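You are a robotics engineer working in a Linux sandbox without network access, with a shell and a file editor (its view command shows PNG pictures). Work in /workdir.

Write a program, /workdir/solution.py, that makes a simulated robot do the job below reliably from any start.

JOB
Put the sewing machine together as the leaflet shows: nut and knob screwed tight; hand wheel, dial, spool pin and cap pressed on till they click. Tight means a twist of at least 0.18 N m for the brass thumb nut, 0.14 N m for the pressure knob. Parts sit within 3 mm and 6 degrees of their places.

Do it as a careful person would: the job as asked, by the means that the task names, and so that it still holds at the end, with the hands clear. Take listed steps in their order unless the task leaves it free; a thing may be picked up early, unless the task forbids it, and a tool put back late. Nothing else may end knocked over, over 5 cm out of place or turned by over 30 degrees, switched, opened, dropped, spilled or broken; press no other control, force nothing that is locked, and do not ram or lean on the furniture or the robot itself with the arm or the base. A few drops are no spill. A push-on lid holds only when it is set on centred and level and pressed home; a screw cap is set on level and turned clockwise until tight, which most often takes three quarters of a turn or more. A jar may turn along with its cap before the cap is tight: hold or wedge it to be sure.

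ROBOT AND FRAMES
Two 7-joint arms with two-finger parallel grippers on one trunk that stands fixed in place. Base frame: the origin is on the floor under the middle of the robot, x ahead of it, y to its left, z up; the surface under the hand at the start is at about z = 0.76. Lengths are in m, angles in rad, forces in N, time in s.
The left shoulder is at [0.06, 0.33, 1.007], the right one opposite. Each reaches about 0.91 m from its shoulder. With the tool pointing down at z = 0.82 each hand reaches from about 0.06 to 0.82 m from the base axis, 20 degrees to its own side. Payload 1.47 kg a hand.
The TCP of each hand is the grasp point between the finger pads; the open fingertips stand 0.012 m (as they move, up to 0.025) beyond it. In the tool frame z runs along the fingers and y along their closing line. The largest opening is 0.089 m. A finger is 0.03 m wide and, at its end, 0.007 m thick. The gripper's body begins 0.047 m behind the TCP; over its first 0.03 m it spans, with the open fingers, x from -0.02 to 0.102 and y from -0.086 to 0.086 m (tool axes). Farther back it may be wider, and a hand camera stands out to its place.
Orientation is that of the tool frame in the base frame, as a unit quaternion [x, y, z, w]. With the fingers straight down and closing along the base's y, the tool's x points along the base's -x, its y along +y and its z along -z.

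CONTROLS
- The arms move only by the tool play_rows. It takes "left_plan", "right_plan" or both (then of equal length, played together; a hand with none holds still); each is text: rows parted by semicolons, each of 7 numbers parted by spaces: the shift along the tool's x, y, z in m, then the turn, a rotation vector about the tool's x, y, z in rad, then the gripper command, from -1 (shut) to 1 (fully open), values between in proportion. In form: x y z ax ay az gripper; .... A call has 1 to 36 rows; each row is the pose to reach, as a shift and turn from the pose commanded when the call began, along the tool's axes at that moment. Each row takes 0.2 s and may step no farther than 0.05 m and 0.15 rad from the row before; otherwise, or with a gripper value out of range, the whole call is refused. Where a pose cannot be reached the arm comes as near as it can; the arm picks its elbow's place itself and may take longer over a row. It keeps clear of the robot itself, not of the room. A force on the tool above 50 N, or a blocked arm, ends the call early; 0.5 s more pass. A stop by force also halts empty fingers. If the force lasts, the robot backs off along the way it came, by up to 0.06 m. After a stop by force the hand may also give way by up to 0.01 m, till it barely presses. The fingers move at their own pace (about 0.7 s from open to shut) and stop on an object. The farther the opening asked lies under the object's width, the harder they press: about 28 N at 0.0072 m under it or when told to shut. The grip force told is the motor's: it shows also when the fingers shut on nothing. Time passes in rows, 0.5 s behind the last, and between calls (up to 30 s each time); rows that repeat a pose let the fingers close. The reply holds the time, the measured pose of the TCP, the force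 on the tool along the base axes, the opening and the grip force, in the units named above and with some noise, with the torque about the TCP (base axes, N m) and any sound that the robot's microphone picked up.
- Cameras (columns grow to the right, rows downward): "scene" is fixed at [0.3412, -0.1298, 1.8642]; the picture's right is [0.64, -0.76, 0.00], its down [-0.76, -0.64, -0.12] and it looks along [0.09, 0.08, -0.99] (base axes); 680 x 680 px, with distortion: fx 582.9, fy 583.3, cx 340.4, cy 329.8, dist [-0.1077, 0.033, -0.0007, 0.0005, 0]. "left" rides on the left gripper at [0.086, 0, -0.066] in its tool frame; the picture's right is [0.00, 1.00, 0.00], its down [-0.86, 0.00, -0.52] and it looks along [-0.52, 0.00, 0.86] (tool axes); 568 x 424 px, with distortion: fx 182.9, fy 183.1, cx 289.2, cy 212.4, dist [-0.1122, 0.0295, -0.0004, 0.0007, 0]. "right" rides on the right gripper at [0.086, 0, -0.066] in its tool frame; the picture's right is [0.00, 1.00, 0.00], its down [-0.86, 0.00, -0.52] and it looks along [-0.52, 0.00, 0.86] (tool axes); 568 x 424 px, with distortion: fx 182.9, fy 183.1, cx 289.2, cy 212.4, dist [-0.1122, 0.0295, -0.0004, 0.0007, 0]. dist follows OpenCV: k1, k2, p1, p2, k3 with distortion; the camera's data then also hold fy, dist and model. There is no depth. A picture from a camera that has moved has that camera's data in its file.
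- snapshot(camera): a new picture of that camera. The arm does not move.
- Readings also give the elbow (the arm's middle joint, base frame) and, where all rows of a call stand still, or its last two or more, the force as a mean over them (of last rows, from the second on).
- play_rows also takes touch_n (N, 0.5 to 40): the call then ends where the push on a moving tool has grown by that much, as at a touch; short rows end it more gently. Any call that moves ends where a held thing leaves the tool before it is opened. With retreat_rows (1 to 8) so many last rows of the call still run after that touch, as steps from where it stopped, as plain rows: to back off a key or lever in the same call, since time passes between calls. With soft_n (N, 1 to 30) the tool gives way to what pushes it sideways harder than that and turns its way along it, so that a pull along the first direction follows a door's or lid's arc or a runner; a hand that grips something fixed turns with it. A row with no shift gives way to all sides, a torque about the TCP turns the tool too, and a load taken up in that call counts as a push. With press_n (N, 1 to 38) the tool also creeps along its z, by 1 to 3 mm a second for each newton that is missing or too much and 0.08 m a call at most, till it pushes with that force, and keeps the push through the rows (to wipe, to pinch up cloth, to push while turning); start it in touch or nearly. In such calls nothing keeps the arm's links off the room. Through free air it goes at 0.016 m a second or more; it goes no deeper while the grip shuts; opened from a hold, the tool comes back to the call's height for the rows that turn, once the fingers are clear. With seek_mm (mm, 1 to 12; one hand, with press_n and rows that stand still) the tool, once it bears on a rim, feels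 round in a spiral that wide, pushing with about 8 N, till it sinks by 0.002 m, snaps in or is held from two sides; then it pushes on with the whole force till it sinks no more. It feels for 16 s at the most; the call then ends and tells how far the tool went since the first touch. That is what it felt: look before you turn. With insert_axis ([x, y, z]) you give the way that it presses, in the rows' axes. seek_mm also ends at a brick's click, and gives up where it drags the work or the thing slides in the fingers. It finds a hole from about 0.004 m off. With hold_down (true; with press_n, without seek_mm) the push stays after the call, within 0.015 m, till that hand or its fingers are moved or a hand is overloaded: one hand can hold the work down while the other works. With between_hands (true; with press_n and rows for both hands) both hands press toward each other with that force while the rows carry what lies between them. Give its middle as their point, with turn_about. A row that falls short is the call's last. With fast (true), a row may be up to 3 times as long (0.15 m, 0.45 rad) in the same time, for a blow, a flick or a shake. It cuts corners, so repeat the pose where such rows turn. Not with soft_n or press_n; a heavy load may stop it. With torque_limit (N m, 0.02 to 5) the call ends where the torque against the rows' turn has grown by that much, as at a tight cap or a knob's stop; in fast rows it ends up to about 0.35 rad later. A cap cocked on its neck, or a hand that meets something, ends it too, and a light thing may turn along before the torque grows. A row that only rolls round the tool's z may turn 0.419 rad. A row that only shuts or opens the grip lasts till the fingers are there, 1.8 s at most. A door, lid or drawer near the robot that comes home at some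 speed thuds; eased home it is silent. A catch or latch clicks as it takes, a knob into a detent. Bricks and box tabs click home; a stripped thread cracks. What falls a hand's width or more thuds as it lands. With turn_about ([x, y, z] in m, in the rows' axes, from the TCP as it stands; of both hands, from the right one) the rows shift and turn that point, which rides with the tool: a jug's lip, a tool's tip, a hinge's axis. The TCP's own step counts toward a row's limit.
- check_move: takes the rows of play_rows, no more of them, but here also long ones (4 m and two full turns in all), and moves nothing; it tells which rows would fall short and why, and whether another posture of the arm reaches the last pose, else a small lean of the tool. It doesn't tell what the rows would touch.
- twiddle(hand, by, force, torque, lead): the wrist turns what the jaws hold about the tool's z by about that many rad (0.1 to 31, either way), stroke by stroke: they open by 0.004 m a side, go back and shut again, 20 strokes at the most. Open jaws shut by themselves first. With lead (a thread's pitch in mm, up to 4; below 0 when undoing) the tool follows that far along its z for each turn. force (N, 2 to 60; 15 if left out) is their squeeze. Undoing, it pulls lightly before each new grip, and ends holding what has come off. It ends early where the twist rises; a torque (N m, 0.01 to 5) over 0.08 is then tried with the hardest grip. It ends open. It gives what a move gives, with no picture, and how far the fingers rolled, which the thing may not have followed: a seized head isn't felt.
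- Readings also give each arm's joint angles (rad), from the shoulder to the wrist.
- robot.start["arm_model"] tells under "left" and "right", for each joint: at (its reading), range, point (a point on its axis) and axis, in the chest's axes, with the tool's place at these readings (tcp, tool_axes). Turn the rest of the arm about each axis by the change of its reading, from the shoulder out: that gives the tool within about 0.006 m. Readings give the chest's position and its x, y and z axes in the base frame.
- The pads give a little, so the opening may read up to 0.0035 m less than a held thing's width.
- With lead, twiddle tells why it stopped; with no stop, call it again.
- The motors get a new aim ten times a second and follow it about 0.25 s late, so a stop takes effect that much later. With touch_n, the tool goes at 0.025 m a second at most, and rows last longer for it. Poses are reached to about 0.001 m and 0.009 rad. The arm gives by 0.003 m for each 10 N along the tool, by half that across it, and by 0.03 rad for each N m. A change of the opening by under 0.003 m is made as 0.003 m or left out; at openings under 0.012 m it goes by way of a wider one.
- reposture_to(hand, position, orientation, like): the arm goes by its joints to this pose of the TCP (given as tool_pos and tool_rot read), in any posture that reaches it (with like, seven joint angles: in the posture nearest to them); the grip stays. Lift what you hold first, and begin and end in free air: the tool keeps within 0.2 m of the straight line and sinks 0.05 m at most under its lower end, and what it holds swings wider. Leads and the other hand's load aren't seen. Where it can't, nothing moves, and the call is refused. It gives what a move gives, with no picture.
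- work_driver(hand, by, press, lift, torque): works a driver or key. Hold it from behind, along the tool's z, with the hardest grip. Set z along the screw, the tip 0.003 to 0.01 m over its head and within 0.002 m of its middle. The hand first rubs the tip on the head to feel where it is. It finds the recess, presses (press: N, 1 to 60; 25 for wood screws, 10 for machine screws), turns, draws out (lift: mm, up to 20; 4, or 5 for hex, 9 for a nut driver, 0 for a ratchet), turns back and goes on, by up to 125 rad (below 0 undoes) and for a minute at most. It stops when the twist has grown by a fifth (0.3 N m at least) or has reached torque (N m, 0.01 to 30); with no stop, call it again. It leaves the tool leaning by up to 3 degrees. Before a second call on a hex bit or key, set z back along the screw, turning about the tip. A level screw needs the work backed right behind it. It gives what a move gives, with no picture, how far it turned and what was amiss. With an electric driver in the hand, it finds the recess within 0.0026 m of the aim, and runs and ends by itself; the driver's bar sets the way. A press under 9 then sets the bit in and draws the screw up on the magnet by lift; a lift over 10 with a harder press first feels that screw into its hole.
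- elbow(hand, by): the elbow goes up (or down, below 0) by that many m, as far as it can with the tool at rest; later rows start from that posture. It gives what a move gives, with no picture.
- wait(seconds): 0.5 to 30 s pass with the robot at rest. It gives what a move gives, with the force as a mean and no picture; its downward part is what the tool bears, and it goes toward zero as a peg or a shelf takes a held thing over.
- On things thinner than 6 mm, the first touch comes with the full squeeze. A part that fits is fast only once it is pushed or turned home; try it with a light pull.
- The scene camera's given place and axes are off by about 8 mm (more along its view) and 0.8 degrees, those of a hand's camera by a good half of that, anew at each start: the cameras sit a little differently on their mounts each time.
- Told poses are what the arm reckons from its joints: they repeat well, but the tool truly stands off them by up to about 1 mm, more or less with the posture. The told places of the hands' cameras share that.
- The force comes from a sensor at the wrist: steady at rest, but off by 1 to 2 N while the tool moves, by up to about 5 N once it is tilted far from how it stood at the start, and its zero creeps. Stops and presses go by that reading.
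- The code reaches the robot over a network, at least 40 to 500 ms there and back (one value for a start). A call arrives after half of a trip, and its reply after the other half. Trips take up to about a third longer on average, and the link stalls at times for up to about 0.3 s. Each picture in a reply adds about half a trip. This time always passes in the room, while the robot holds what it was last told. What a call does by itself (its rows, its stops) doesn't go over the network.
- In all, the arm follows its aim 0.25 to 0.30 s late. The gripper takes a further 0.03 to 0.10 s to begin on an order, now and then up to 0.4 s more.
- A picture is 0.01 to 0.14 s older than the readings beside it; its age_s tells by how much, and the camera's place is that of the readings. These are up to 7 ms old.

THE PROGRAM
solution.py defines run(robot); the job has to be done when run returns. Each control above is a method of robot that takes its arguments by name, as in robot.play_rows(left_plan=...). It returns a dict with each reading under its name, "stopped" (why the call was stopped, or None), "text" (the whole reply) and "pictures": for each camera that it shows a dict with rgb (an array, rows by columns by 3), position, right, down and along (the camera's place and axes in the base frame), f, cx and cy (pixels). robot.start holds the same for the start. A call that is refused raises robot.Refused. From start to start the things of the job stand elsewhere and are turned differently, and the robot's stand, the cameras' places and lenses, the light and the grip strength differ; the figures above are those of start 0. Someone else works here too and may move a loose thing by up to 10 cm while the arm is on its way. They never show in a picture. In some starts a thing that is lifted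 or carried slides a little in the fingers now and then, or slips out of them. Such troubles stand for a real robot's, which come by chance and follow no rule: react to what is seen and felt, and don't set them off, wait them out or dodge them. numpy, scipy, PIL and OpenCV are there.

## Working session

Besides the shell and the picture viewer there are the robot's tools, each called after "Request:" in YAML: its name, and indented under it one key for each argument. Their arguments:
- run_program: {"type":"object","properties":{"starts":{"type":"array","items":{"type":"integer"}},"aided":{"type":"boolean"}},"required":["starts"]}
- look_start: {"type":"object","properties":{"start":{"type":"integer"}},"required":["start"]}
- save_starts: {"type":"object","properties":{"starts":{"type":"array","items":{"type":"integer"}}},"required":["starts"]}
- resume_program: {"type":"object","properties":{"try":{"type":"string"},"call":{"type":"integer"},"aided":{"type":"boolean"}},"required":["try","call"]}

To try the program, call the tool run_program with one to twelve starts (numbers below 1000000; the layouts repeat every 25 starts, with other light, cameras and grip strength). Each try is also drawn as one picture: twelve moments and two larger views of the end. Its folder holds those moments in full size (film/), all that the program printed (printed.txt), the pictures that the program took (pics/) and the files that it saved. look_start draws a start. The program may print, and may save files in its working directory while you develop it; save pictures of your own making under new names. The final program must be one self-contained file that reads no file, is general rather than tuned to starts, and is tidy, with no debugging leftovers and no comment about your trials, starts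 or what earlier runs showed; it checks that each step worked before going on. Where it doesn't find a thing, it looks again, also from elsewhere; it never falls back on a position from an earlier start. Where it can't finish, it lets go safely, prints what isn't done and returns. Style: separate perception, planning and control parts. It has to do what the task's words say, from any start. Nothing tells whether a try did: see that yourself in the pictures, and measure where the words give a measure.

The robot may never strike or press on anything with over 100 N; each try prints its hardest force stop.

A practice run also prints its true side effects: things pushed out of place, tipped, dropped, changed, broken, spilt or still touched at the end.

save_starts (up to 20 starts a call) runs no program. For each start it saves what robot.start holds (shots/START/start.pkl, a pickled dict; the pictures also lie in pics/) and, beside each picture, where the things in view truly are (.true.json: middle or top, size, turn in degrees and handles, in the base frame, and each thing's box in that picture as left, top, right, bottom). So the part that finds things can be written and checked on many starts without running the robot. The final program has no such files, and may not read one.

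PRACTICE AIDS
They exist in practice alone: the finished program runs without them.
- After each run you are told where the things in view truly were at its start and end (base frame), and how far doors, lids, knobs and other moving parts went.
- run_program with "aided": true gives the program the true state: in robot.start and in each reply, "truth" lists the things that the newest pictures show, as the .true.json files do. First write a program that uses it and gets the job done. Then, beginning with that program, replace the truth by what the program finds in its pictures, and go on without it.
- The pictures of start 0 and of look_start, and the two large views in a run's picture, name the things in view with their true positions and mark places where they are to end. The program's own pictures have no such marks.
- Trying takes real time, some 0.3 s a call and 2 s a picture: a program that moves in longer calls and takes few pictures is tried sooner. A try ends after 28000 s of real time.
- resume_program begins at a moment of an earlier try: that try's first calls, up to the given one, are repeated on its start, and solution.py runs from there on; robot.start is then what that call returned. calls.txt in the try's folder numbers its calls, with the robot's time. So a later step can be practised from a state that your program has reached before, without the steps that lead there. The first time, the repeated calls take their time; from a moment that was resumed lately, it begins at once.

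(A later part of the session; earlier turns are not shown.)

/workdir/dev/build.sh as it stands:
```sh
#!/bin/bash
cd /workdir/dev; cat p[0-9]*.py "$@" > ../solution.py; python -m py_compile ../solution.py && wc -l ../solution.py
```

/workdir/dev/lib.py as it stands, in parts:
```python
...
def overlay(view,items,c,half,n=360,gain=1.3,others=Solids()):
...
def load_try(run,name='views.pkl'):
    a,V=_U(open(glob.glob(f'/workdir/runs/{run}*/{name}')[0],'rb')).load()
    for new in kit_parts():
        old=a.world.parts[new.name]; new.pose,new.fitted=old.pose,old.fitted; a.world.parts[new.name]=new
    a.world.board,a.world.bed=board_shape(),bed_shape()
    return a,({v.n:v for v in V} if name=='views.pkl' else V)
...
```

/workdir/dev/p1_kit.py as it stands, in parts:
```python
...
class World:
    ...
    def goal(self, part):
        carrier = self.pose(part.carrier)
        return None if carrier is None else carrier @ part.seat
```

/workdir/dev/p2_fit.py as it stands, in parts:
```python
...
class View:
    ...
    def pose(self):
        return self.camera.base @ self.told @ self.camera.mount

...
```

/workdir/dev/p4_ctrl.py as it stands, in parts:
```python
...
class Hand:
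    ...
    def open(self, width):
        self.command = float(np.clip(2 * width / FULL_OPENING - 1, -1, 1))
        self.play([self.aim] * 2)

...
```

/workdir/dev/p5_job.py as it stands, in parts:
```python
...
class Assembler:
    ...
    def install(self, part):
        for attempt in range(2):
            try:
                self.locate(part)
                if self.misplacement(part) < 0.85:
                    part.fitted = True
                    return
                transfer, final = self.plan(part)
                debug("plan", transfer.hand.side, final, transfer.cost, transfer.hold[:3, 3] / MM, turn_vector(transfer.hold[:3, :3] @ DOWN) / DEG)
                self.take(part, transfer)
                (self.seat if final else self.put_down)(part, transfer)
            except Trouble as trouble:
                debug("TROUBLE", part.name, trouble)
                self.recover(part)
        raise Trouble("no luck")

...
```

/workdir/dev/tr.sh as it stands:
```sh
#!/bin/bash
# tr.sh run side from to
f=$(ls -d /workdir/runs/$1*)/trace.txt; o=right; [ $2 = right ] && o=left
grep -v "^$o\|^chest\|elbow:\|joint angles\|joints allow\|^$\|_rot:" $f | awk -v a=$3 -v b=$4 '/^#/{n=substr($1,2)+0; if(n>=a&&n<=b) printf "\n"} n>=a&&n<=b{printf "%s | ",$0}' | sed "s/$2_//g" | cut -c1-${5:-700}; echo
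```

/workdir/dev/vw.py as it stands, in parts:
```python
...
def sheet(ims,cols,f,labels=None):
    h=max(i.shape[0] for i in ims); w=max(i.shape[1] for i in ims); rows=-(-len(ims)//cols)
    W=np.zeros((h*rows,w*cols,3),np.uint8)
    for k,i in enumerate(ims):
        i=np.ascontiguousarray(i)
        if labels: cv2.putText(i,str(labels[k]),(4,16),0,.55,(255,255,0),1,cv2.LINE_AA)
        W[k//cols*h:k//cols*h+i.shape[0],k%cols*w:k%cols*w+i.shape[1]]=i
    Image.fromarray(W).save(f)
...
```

Request:
resume_program:
  try: "014_start29"
  call: 222
  aided: true

```text
start 29: the program ran to its end; ended at 654 s after 47 calls; force stops 0; side effects: none; picture: runs/016_start29/film.png
truly, at the start (base frame, m): feed dog middle [0.631, 0.287, 0.777], turned 100.0 degrees; bobbin case middle [0.476, 0.142, 0.773], turned -11.0 degrees; pink bobbin middle [0.327, 0.281, 0.771], turned -118.0 degrees; pink bobbin middle [0.328, 0.151, 0.771], turned -27.0 degrees; needle plate middle [0.605, 0.145, 0.785], turned -90.0 degrees; machine arm middle [0.638, -0.051, 0.834], turned -90.0 degrees; top cover middle [0.38, -0.048, 0.79], turned -90.0 degrees; needle bar middle [0.615, 0.23, 0.836], turned -90.0 degrees; felt pad middle [0.38, -0.25, 0.779], turned -90.0 degrees; pink cotton reel middle [0.367, -0.348, 0.789], turned 21.0 degrees; brass thumb nut middle [0.406, -0.176, 0.776], turned 149.0 degrees; pressure knob middle [0.561, 0.323, 0.768], turned 117.0 degrees; hand wheel middle [0.616, -0.268, 0.805], turned -180.0 degrees; tension dial middle [0.375, 0.15, 0.783], turned -90.0 degrees; spool pin middle [0.615, -0.335, 0.805], turned -90.0 degrees; spool cap middle [0.31, -0.099, 0.766], turned -153.0 degrees
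truly, at the end (base frame, m): needle plate middle [0.497, 0.034, 0.813], turned -90.0 degrees; machine arm middle [0.519, -0.051, 0.874], turned -90.0 degrees; top cover middle [0.517, -0.074, 0.937], turned -91.0 degrees; felt pad middle [0.38, -0.25, 0.779], turned -90.0 degrees; pink cotton reel middle [0.367, -0.348, 0.789], turned 21.0 degrees; brass thumb nut middle [0.406, -0.176, 0.776], turned 149.0 degrees; pressure knob middle [0.43, 0.217, 0.777], turned 63.0 degrees; hand wheel middle [0.616, -0.268, 0.805], turned -180.0 degrees; tension dial middle [0.375, 0.15, 0.783], turned -90.0 degrees; spool pin middle [0.615, -0.335, 0.805], turned -90.0 degrees; spool cap middle [0.31, -0.099, 0.766], turned -153.0 degrees; brown work board middle [0.505, -0.05, 0.82], turned -90.0 degrees; machine bed middle [0.505, -0.05, 0.859], turned -90.0 degrees; handwritten list middle [0.744, 0.427, 0.76], its own corners [[0.617, 0.441, 0.76], [0.688, 0.312, 0.76], [0.872, 0.412, 0.76], [0.801, 0.542, 0.76]], 100% lying open
truly, parts that move: blue door tag turns from -35 (shut) to 35 (open) degrees: -0 at the start, -0 to -0 on the way, -0 at the end
```

```bash
cd /workdir/runs/016_start29; grep -v '^$\|elbow\|^left\|^right\|^chest' printed.txt | cut -c1-260 | head -40; cd ../..; dev/tr.sh 016 left 247 262 420
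```

```text
[222 t0 c1] ===== pressure knob
[231 t568 c3] examine pressure knob 3 0.72 0.65 0.91 635.42 at [560.2 323.8 768.9] tilt 0.0 ERR [-0.8  0.8  0.9] true tilt 0
[231 t568 c3] misplacement pressure knob [  27.3   287.99 -168.65] 0.02
[231 t568 c4] plan left True 1.05 [-0.01  0.   31.48] [0. 0. 0.]
[236 t582 c4] hover 0.65 171.17 [ 0.2 -0.1  0.   0.   0.  -0. ] at [560.4 323.8 768.9] tilt 0.0 ERR [-0.6  0.8  0.9] true tilt 0
[239 t588 c4] at grasp [-0.4 -0.3 -0.1 -0.   0.2 -0.2] [ 0.26 -0.37  0.36]
[240 t590 c4] shut 24.8 25.0 [ 0.3  -0.37  0.36] [-0.5 -0.3 -0.1 -0.   0.2  0.1]
[241 t590 c4] gripped 0.57 166.14 [ 0.2  0.1 -0.   0.1  0.3  0. ] at [560.1 323.8 768.9] tilt 0.3 ERR [ 0.1  0.8 -0.1] true tilt 0
[243 t592 c4] load 24.8 0.59 168.45 [-0.2 -0.   0.1  0.4 -0.8  0. ] at [559.5 324.  803.6] tilt 0.9 ERR [-0.5  1.   0.6] true tilt 0
[244 t599 c6] TROUBLE pressure knob it slipped out of the fingers
[253 t617 c10] examine pressure knob 3 0.7 0.69 0.76 583.14 at [565.7 236.7 782.2] tilt 89.9 ERR [-0.3  0.7  1.2] true tilt 90
[253 t617 c10] misplacement pressure knob [  32.8   200.87 -155.41] 89.85
[253 t617 c11] plan left False 6.03 [-20.06   0.    19.72] [  0. -60.   0.]
[256 t628 c11] hover 0.72 128.76 [ 0.3 -0.3 -0.   0.   0.  -0. ] at [566.1 236.4 782.2] tilt 89.9 ERR [0.1 0.4 1.2] true tilt 90
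[259 t634 c11] at grasp [-0.3 -0.4  0.9 -0.1  0.2  0.1] [ 0.05 -0.4   0.35]
[260 t635 c11] shut 24.8 25.0 [ 0.08 -0.4   0.35] [-0.3 -0.4  0.8 -0.1  0.2  0.1]
[261 t635 c11] gripped 0.66 129.43 [ 0.2  0.4  0.  -0.4 -0.2  0.3] at [565.8 236.5 782.1] tilt 90.3 ERR [-0.2  0.5  0.1] true tilt 90
[263 t638 c11] load 24.8 0.67 128.65 [-0.6  0.   0.5  0.  -0.6 -0. ] at [566.3 236.5 816.3] tilt 89.7 ERR [0.3 0.5 0.3] true tilt 90
[265 t645 c12] load 24.8 0.69 127.61 [-0.1  0.1  0.  -0.  -0.1  0. ] at [424.7 220.4 807.5] tilt 23.8 ERR [-1.3  1.4  0.5] true tilt 24
Traceback (most recent call last):
  File "solution.py", line 2147, in run
    debug('=====',part.name); a.install(part); save(part.name)
                              ~~~~~~~~~^^^^^^
  File "solution.py", line 2078, in install
    raise Trouble("no luck")
<run_path>.Trouble: no luck

#247 play_rows {'plan': '7 rows .. -0.03156 -0.05374 0.14055 0.02880 -0.31354 0.19447 -0.82022'} | t: 604.5 | tool_pos: [0.515, 0.2618, 0.8477] | force: [0.3, -0.3, 0.4] | torque: [0.07, 0.02, 0.01] | grip_width: 0.0081 | grasp_force: 0.1 | 
#248 snapshot {'camera': 'left'} | 
#249 play_rows {'plan': '21 rows .. 0.00927 -0.00284 -0.03352 0.57097 0.01929 1.77592 -0.82022'} | t: 610.5 | tool_pos: [0.5325, 0.2723, 0.8762] | force: [0.0, -0.4, 0.3] | torque: [0.07, -0.02, 0.03] | grip_width: 0.0081 | grasp_force: 0.1 | 
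#250 play_rows {'plan': '6 rows .. 0.00987 -0.00102 0.02752 0.02019 -0.01376 0.09674 -0.82022'} | t: 612.7 | tool_pos: [0.5335, 0.271, 0.8471] | force: [0.2, -0.4, 0.5] | torque: [0.05, 0.01, 0.04] | grip_width: 0.0081 | grasp_force: 0.1 | 
#251 snapshot {'camera': 'left'} | 
#252 play_rows {'plan': '11 rows .. -0.03460 -0.03409 0.01121 0.24061 -0.00025 0.75079 -0.82022'} | t: 617.0 | tool_pos: [0.5681, 0.3072, 0.8474] | force: [0.3, -0.4, 0.3] | torque: [0.07, 0.03, 0.05] | grip_width: 0.0081 | grasp_force: 0.1 | 
#253 snapshot {'camera': 'left'} | 
#254 play_rows {'plan': '2 rows .. 0.00000 0.00000 0.00000 0.00000 0.00000 0.00000 -0.12360'} | t: 622.9 | tool_pos: [0.5681, 0.3071, 0.8474] | force: [0.4, -0.5, 0.2] | mean force: [0.23, -0.46, 0.22] | torque: [0.08, 0.04, 0.05] | grip_width: 0.0389 | grasp_force: 0.1 | 
#255 play_rows {'plan': '18 rows .. 0.04994 -0.03800 -0.00473 0.14629 0.70623 -1.36509 -0.12360'} | t: 627.5 | tool_pos: [0.5596, 0.2456, 0.8358] | force: [0.1, -0.3, 0.1] | mean force: [0.11, -0.38, 0.11] | torque: [0.07, -0.01, 0.04] | grip_width: 0.0389 | grasp_force: 0.0 | 
#256 snapshot {'camera': 'left'} | 
#257 play_rows {'plan': '2 rows .. -0.00432 -0.00054 0.00857 -0.00056 -0.00098 -0.00504 -0.12360'} | t: 629.5 | tool_pos: [0.5602, 0.2457, 0.8264] | force: [-0.2, -0.5, 0.1] | torque: [0.1, -0.04, 0.07] | grip_width: 0.0389 | grasp_force: 0.0 | 
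#258 play_rows {'plan': '9 rows .. -0.01245 0.00000 0.02168 0.00000 -0.00000 -0.00000 -0.12360', 'touch_n': 4.0} | t: 632.1 | tool_pos: [0.5601, 0.2451, 0.802] | force: [0.1, -0.4, 0.6] | torque: [0.11, 0.02, 0.05] | grip_width: 0.0389 | grasp_force: 0.0 | 
#259 play_rows {'plan': '2 rows .. 0.00000 0.00000 0.00000 0.00000 -0.00000 -0.00000 -0.12360'} | t: 633.5 | tool_pos: [0.5601, 0.2452, 0.8022] | force: [0.2, -0.4, 0.3] | mean force: [0.05, -0.4, 0.35] | torque: [0.09, 0.02, 0.05] | grip_width: 0.0389 | grasp_force: 0.1 | 
#260 play_rows {'plan': '3 rows .. 0.00000 0.00000 0.00000 0.00000 -0.00000 -0.00000 -1.00000'} | t: 635.2 | tool_pos: [0.5601, 0.2452, 0.8021] | force: [0.1, -0.5, 0.3] | mean force: [0.08, -0.4, 0.35] | torque: [0.09, 0.01, 0.05] | grip_width: 0.0248 | grasp_force: 28.1 | 
#261 snapshot {'camera': 'left'} | 
#262 play_rows {'plan': '5 rows .. 0.01743 0.00000 -0.03035 0.00000 -0.00000 -0.00000 -1.00000'} | t: 637.7 | tool_pos: [0.5606, 0.2455, 0.8366] | force: [-0.1, -0.6, 0.0] | mean force: [-0.13, -0.41, -0.01] | torque: [0.12, -0.03, 0.06] | grip_width: 0.0248 | grasp_force: 27.7 | 
```

```bash
cd /workdir/dev; sed -i 's/for attempt in range(2):/for attempt in range(5):/' p5_job.py; ./build.sh q_dev.py
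```

```text
2151 ../solution.py
```

Request:
resume_program:
  try: "014_start29"
  call: 222
  aided: true

```text
start 29: the program ran to its end; ended at 1156 s after 130 calls; force stops 0; side effects: none; picture: runs/017_start29/film.png
truly, at the start (base frame, m): feed dog middle [0.631, 0.287, 0.777], turned 100.0 degrees; bobbin case middle [0.476, 0.142, 0.773], turned -11.0 degrees; pink bobbin middle [0.327, 0.281, 0.771], turned -118.0 degrees; pink bobbin middle [0.328, 0.151, 0.771], turned -27.0 degrees; needle plate middle [0.605, 0.145, 0.785], turned -90.0 degrees; machine arm middle [0.638, -0.051, 0.834], turned -90.0 degrees; top cover middle [0.38, -0.048, 0.79], turned -90.0 degrees; needle bar middle [0.615, 0.23, 0.836], turned -90.0 degrees; felt pad middle [0.38, -0.25, 0.779], turned -90.0 degrees; pink cotton reel middle [0.367, -0.348, 0.789], turned 21.0 degrees; brass thumb nut middle [0.406, -0.176, 0.776], turned 149.0 degrees; pressure knob middle [0.561, 0.323, 0.768], turned 117.0 degrees; hand wheel middle [0.616, -0.268, 0.805], turned -180.0 degrees; tension dial middle [0.375, 0.15, 0.783], turned -90.0 degrees; spool pin middle [0.615, -0.335, 0.805], turned -90.0 degrees; spool cap middle [0.31, -0.099, 0.766], turned -153.0 degrees
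truly, at the end (base frame, m): pink bobbin middle [0.327, 0.281, 0.77], turned -119.0 degrees; needle plate middle [0.497, 0.034, 0.813], turned -90.0 degrees; machine arm middle [0.518, -0.052, 0.874], turned -90.0 degrees; top cover middle [0.516, -0.076, 0.937], turned -90.0 degrees; needle bar middle [0.615, 0.23, 0.836], turned -90.0 degrees; felt pad middle [0.38, -0.25, 0.779], turned -90.0 degrees; pink cotton reel middle [0.367, -0.348, 0.789], turned 21.0 degrees; brass thumb nut middle [0.517, -0.135, 0.941], turned -97.0 degrees; pressure knob middle [0.533, 0.034, 0.938], turned -171.0 degrees; hand wheel middle [0.616, -0.268, 0.805], turned -180.0 degrees; tension dial middle [0.375, 0.15, 0.783], turned -90.0 degrees; spool pin middle [0.615, -0.335, 0.805], turned -90.0 degrees; spool cap middle [0.31, -0.099, 0.766], turned -153.0 degrees; machine bed middle [0.505, -0.05, 0.859], turned -90.0 degrees; brown work board middle [0.505, -0.05, 0.82], turned -90.0 degrees; wrist strap middle [0.626, -0.48, 0.762]
truly, parts that move: blue door tag turns from -35 (shut) to 35 (open) degrees: -0 at the start, -0 to -0 on the way, -0 at the end
```

```bash
cd /workdir/runs/017_start29; grep -v '^$\|elbow\|^left\|^right\|^chest\|hover\|at grasp\|gripped' printed.txt | cut -c1-250 | head -80
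```

```text
[222 t0 c1] ===== pressure knob
[231 t567 c2] examine pressure knob 3 0.74 0.67 0.91 630.45 at [560.4 323.9 768.9] tilt 0.0 ERR [-0.6  0.9  0.9] true tilt 0
[231 t567 c2] misplacement pressure knob [  27.5   288.09 -168.72] 0.02
[231 t567 c3] plan left True 1.05 [-0.01  0.   31.48] [0. 0. 0.]
[240 t589 c3] shut 24.8 25.0 [ 0.26 -0.37  0.33] [ 0.1 -0.3  0.3  0.   0.2  0.2]
[243 t592 c3] load 24.8 0.59 167.64 [-0.2  0.   0.   0.3 -0.7  0. ] at [561.2 324.2 803.3] tilt 0.8 ERR [-0.8  0.2  0.3] true tilt 0
[246 t606 c5] load 24.8 0.63 167.61 [-0.1 -0.   0.  -0.5 -0.9 -0. ] at [531.8  36.  961.4] tilt 1.0 ERR [-0.2  1.   0.4] true tilt 1
[246 t606 c5] carrier 0.58 357.78 [-0.1 -0.3 -0.1 -0.  -0.  -0.2]
[247 t608 c5] above [-0.7  0.1 -0.6 -0.  -0.3  0. ] [ 0.25 -0.26  0.07]
[248 t610 c5] felt True 9.47 [-0.7 -0.   9.5 -0.  -0.3  0. ] [ 0.1 -0.3  0.9]
[250 t612 c5] start 9.32 [  0.4  -0.6   9.3   0.3  -1.5 -43.1] [0.533, 0.034, 0.947] -107.0 2 [ 0.22  0.29  0.38  1.7  -0.1   1.15 -1.71] [-1.4  0.6  5.3] [0.1, 0.04, 0.04] None
[252 t615 c5] start 9.22 [ -0.1  -0.7   9.2   0.9  -2.6 -86.1] [0.533, 0.034, 0.947] -150.0 2 [ 0.14  0.3   0.48  1.69 -0.13  1.16 -2.44] [-1.5  0.7  5.7] [0.15, 0.06, 0.04] None
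[254 t618 c5] start 4.61 [   0.1    0.8    4.6    1.6   -3.6 -128.8] [0.533, 0.036, 0.942] 168.0 1 [-0.14  0.38  0.82  1.7  -0.29  1.17 -3.08] [0.2 2.7 2.3] [0.24, -0.09, 0.06] None
[256 t645 c5] twiddle 3.59 [ 0.4  0.8  3.6 -0.5  0.1  3.9] [0.534, 0.036, 0.941] -56.0 1 [ 0.12  0.3   0.48  1.71 -0.13  1.14 -0.87] {'stopped': None, 't': 644.8, 'fingers rolled': 3.997, 'strokes': 3}
[259 t665 c5] twiddle 2.72 [  0.2  -0.1   2.7   2.2  -0.1 -44.2] [0.533, 0.036, 0.941] 79.0 1 [ 0.09  0.34  0.56  1.67 -0.2   1.19 -1.66] {'stopped': None, 't': 665.1, 'fingers rolled': 3.997, 'strokes': 3}
[262 t688 c6] twiddle 3.01 [  0.7   0.3   3.    1.6  -1.2 -92.2] [0.534, 0.036, 0.94] -148.0 1 [-0.12  0.4   0.81  1.67 -0.3   1.2  -2.43] {'stopped': None, 't': 687.7, 'fingers rolled': 3.997, 'strokes': 3}
[265 t716 c6] twiddle 2.2 [ 1.2 -0.1  2.2  1.6  1.7 38.8] [0.534, 0.036, 0.94] -16.0 1 [ 0.16  0.34  0.46  1.66 -0.16  1.2  -0.24] {'stopped': None, 't': 715.9, 'fingers rolled': 3.997, 'strokes': 3}
[268 t737 c6] twiddle 2.08 [-0.3 -0.   2.1  2.2  0.3 -9.6] [0.533, 0.036, 0.939] 115.0 1 [ 0.1   0.34  0.54  1.67 -0.2   1.19 -1.06] {'stopped': None, 't': 736.6, 'fingers rolled': 3.997, 'strokes': 3}
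[271 t757 c6] twiddle 1.71 [ -0.1   0.6   1.7   1.6  -0.3 -57.6] [0.533, 0.036, 0.938] -114.0 1 [ 0.03  0.35  0.62  1.67 -0.22  1.18 -1.88] {'stopped': None, 't': 757.1, 'fingers rolled': 3.997, 'strokes': 3}
[274 t777 c6] twiddle 1.51 [   0.2   -0.1    1.5    1.6   -1.6 -105.5] [0.534, 0.036, 0.938] 19.0 1 [-0.05  0.37  0.71  1.68 -0.26  1.18 -2.69] {'stopped': None, 't': 776.8, 'fingers rolled': 3.997, 'strokes': 2}
[277 t805 c6] twiddle -0.45 [ 0.2  0.  -0.4  1.6  1.2 25.5] [0.533, 0.036, 0.937] 150.0 1 [ 0.24  0.32  0.37  1.67 -0.12  1.18 -0.49] {'stopped': None, 't': 805.4, 'fingers rolled': 3.997, 'strokes': 3}
[280 t826 c7] twiddle -1.42 [ -0.2   0.3  -1.4   1.8   0.4 -22.6] [0.533, 0.036, 0.936] -78.0 1 [ 0.01  0.36  0.64  1.68 -0.23  1.18 -1.26] {'stopped': None, 't': 825.8, 'fingers rolled': 3.997, 'strokes': 3}
[283 t842 c7] twiddle -1.49 [  -0.1    0.    -1.5    1.3   -1.3 -115.9] [0.533, 0.036, 0.936] -171.0 1 [-0.18  0.44  0.89  1.67 -0.35  1.21 -2.81] {'stopped': 'the twist at the wrist rose to the torque asked for', 't': 841.5, 'fingers rolled': 1.1, '
[283 t842 c7] t: 841.5
fingers rolled: 1.1
strokes: 3
stopped: the twist at the wrist rose to the torque asked for
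[289 t854 c7] examine pressure knob 2 0.74 0.74 0.81 456.32 at [532.2  36.5 936.4] tilt 0.0 ERR [-0.8  0.5  0.4] true tilt 1
[289 t854 c7] misplacement pressure knob [-0.73  0.66 -1.23] 0.02
[289 t854 c7] == checkpoint pressure knob
[289 t854 c7] ===== brass thumb nut
[295 t871 c8] examine brass thumb nut 2 0.81 0.82 0.89 422.25 at [ 406.4 -175.7  776.7] tilt 0.0 ERR [0.4 0.3 0.7] true tilt 0
[295 t871 c8] misplacement brass thumb nut [-109.57  -41.73 -164.66] 0.02
[295 t871 c9] plan right True 0.64 [-0.01  0.   29.21] [0. 0. 0.]
[303 t889 c9] shut 26.7 27.0 [ 1.4  -0.44  0.1 ] [ 0.2  0.  -0.8  0.1  0.  -0.2]
[306 t892 c9] load 26.7 0.73 212.0 [ 0.1  0.  -0.3 -0.2 -0.9 -0. ] at [ 405.9 -176.1  812.9] tilt 1.4 ERR [-0.1 -0.1  0.9] true tilt 1
[309 t906 c11] load 26.7 0.76 208.83 [ 0.1 -0.   0.1 -0.   0.8 -0. ] at [ 515.3 -133.7  967.1] tilt 0.8 ERR [0.3 0.3 1.1] true tilt 1
[309 t906 c11] carrier 0.76 330.27 [-0.1  0.1 -0.1 -0.   0.   0.1]
[310 t908 c11] above [-0.1  0.1 -0.1 -0.1 -0.3 -0.1] [ 1.29 -0.37 -0.2 ]
[311 t910 c11] felt True 8.46 [ 0.8 -0.3  8.5 -0.2 -0.2 -0.1] [ 1.5 -0.7  0.6]
[313 t912 c11] start 8.08 [  1.2  -0.8   8.1   0.6  -0.4 -43.2] [0.517, -0.135, 0.948] -73.0 0 [ 0.34  0.08  0.07  1.94 -0.02  1.1   2.76] [ 3.2 -2.1  3.4] [0.09, 0.22, 0.03] None
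[315 t914 c11] start 8.08 [  1.   -0.7   8.1   1.2  -0.6 -60.7] [0.517, -0.135, 0.948] -90.0 0 [ 0.35  0.07  0.06  1.95 -0.02  1.1   3.06] [ 3.1 -2.8  3.5] [0.12, 0.24, 0.03] None
[317 t916 c11] start 8.08 [  1.   -0.7   8.1   1.3  -0.6 -60.8] [0.517, -0.135, 0.948] -90.0 0 [ 0.35  0.07  0.06  1.95 -0.02  1.1   3.06] [ 2.3 -2.8  3.7] [0.12, 0.24, 0.03] None
[319 t943 c11] twiddle 7.12 [ 0.4 -0.7  7.1 -1.4  0.3 70.3] [0.517, -0.135, 0.948] 43.0 0 [ 0.26  0.08  0.15  1.95 -0.02  1.1   0.78] {'stopped': None, 't': 942.9, 'fingers rolled': 3.997, 'strokes': 3}
[322 t963 c11] twiddle 6.95 [ 1.3 -1.   6.9 -0.   1.  22.3] [0.517, -0.135, 0.947] 175.0 0 [ 0.28  0.09  0.13  1.93 -0.01  1.12  1.61] {'stopped': None, 't': 963.3, 'fingers rolled': 3.997, 'strokes': 3}
[325 t983 c11] twiddle 6.04 [  1.6  -0.5   6.    0.1   1.1 -26.2] [0.517, -0.135, 0.946] -54.0 0 [ 0.31  0.09  0.1   1.92 -0.01  1.13  2.45] {'stopped': None, 't': 982.9, 'fingers rolled': 3.997, 'strokes': 2}
[328 t1011 c11] twiddle 5.46 [  0.9  -1.1   5.5  -1.4   0.7 104.9] [0.517, -0.135, 0.945] 78.0 0 [ 0.22  0.09  0.19  1.94 -0.02  1.11  0.17] {'stopped': None, 't': 1011.0, 'fingers rolled': 3.997, 'strokes': 3}
[331 t1032 c12] twiddle 4.8 [ 0.8 -0.7  4.8 -0.   1.4 57.1] [0.517, -0.135, 0.944] -150.0 0 [ 0.25  0.09  0.16  1.93 -0.01  1.13  1.  ] {'stopped': None, 't': 1031.6, 'fingers rolled': 3.997, 'strokes': 3}
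[334 t1052 c12] twiddle 3.6 [ 1.4 -1.7  3.6 -0.   1.4  8.7] [0.517, -0.135, 0.944] -18.0 0 [ 0.29  0.1   0.12  1.93 -0.01  1.12  1.84] {'stopped': None, 't': 1051.8, 'fingers rolled': 3.997, 'strokes': 3}
[337 t1071 c12] twiddle 2.71 [  1.   -0.8   2.7   0.3   0.9 -39.1] [0.517, -0.135, 0.943] 114.0 0 [ 0.32  0.09  0.09  1.93 -0.01  1.12  2.68] {'stopped': None, 't': 1071.2, 'fingers rolled': 3.997, 'strokes': 2}
[340 t1099 c12] twiddle 2.13 [ 0.8 -0.5  2.1 -1.4  1.3 92.2] [0.517, -0.135, 0.942] -114.0 0 [ 0.23  0.09  0.18  1.94 -0.03  1.11  0.4 ] {'stopped': None, 't': 1099.3, 'fingers rolled': 3.997, 'strokes': 3}
[343 t1120 c12] twiddle 0.99 [ 1.7 -1.5  1.  -0.2  1.  44.2] [0.517, -0.135, 0.941] 18.0 0 [ 0.26  0.09  0.15  1.94 -0.01  1.1   1.22] {'stopped': None, 't': 1119.6, 'fingers rolled': 3.997, 'strokes': 3}
[346 t1146 c13] twiddle 1.02 [  1.   -0.9   1.   -1.    0.6 161.4] [0.517, -0.135, 0.941] -97.0 0 [ 0.18  0.1   0.24  1.94 -0.02  1.11 -0.81] {'stopped': 'the twist at the wrist rose to the torque asked for', 't': 1145.5, 'fingers rolled': 1.885, 'st
[346 t1146 c13] t: 1145.5
fingers rolled: 1.885
strokes: 3
stopped: the twist at the wrist rose to the torque asked for
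[352 t1155 c13] examine brass thumb nut 2 0.81 0.78 0.93 476.12 at [ 516.7 -134.7  942.2] tilt 0.0 ERR [-0.3  0.3  1.2] true tilt 0
[352 t1155 c13] misplacement brass thumb nut [ 0.83 -0.7   0.85] 0.02
[352 t1155 c13] == checkpoint brass thumb nut
```

```bash
cd /workdir; cat > /tmp/t12.py <<'EOF'
exec(open('/workdir/dev/lib.py').read())
a,V=load_try('014_start28')
w=a.world; p=w.parts['bobbin case']
print([(n,v.load) for n,v in V.items() if 60<n<95]); print(p.pose[:3], w.goal(p)[:3,3])
ims=[]
for n in (68,70,72,79,81,83):
    v=V[min(V,key=lambda k:abs(k-n))]; T=[t for t in v.truth if t['name']=='bobbin case'][0]; print(v.n,T); ims.append(overlay(v,[],np.array(T['centre']),.035,n=430,gain=2.5))
sheet(ims,3,'/tmp/a.png')
EOF
OMP_NUM_THREADS=1 python /tmp/t12.py
```

```text
[(63, None), (68, None), (70, 'bobbin case'), (72, 'bobbin case'), (78, None), (80, None), (83, None), (87, None), (89, None), (92, None)]
[[-1.   -0.04 -0.04  0.43]
 [ 0.03 -0.98  0.2   0.08]
 [-0.04  0.19  0.98  0.79]] [0.43 0.09 0.79]
68 {'name': 'bobbin case', 'centre': [0.475, 0.191, 0.774], 'size': [0.032, 0.032, 0.009], 'yaw': -100.0, 'tilt': 1, 'foot_top_z': [0.769, 0.778]}
70 {'name': 'bobbin case', 'centre': [0.474, 0.191, 0.809], 'size': [0.032, 0.032, 0.009], 'yaw': -100.0, 'tilt': 1, 'foot_top_z': [0.804, 0.813]}
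72 {'name': 'bobbin case', 'centre': [0.429, 0.085, 0.809], 'size': [0.032, 0.032, 0.009], 'yaw': 5.0, 'tilt': 0, 'foot_top_z': [0.805, 0.814]}
78 {'name': 'bobbin case', 'centre': [0.427, 0.085, 0.794], 'size': [0.032, 0.032, 0.009], 'yaw': 8.0, 'tilt': 11, 'foot_top_z': [0.786, 0.802]}
80 {'name': 'bobbin case', 'centre': [0.427, 0.085, 0.794], 'size': [0.032, 0.032, 0.009], 'yaw': 8.0, 'tilt': 11, 'foot_top_z': [0.786, 0.802]}
83 {'name': 'bobbin case', 'centre': [0.427, 0.085, 0.794], 'size': [0.032, 0.032, 0.009], 'yaw': 8.0, 'tilt': 11, 'foot_top_z': [0.786, 0.802]}
```

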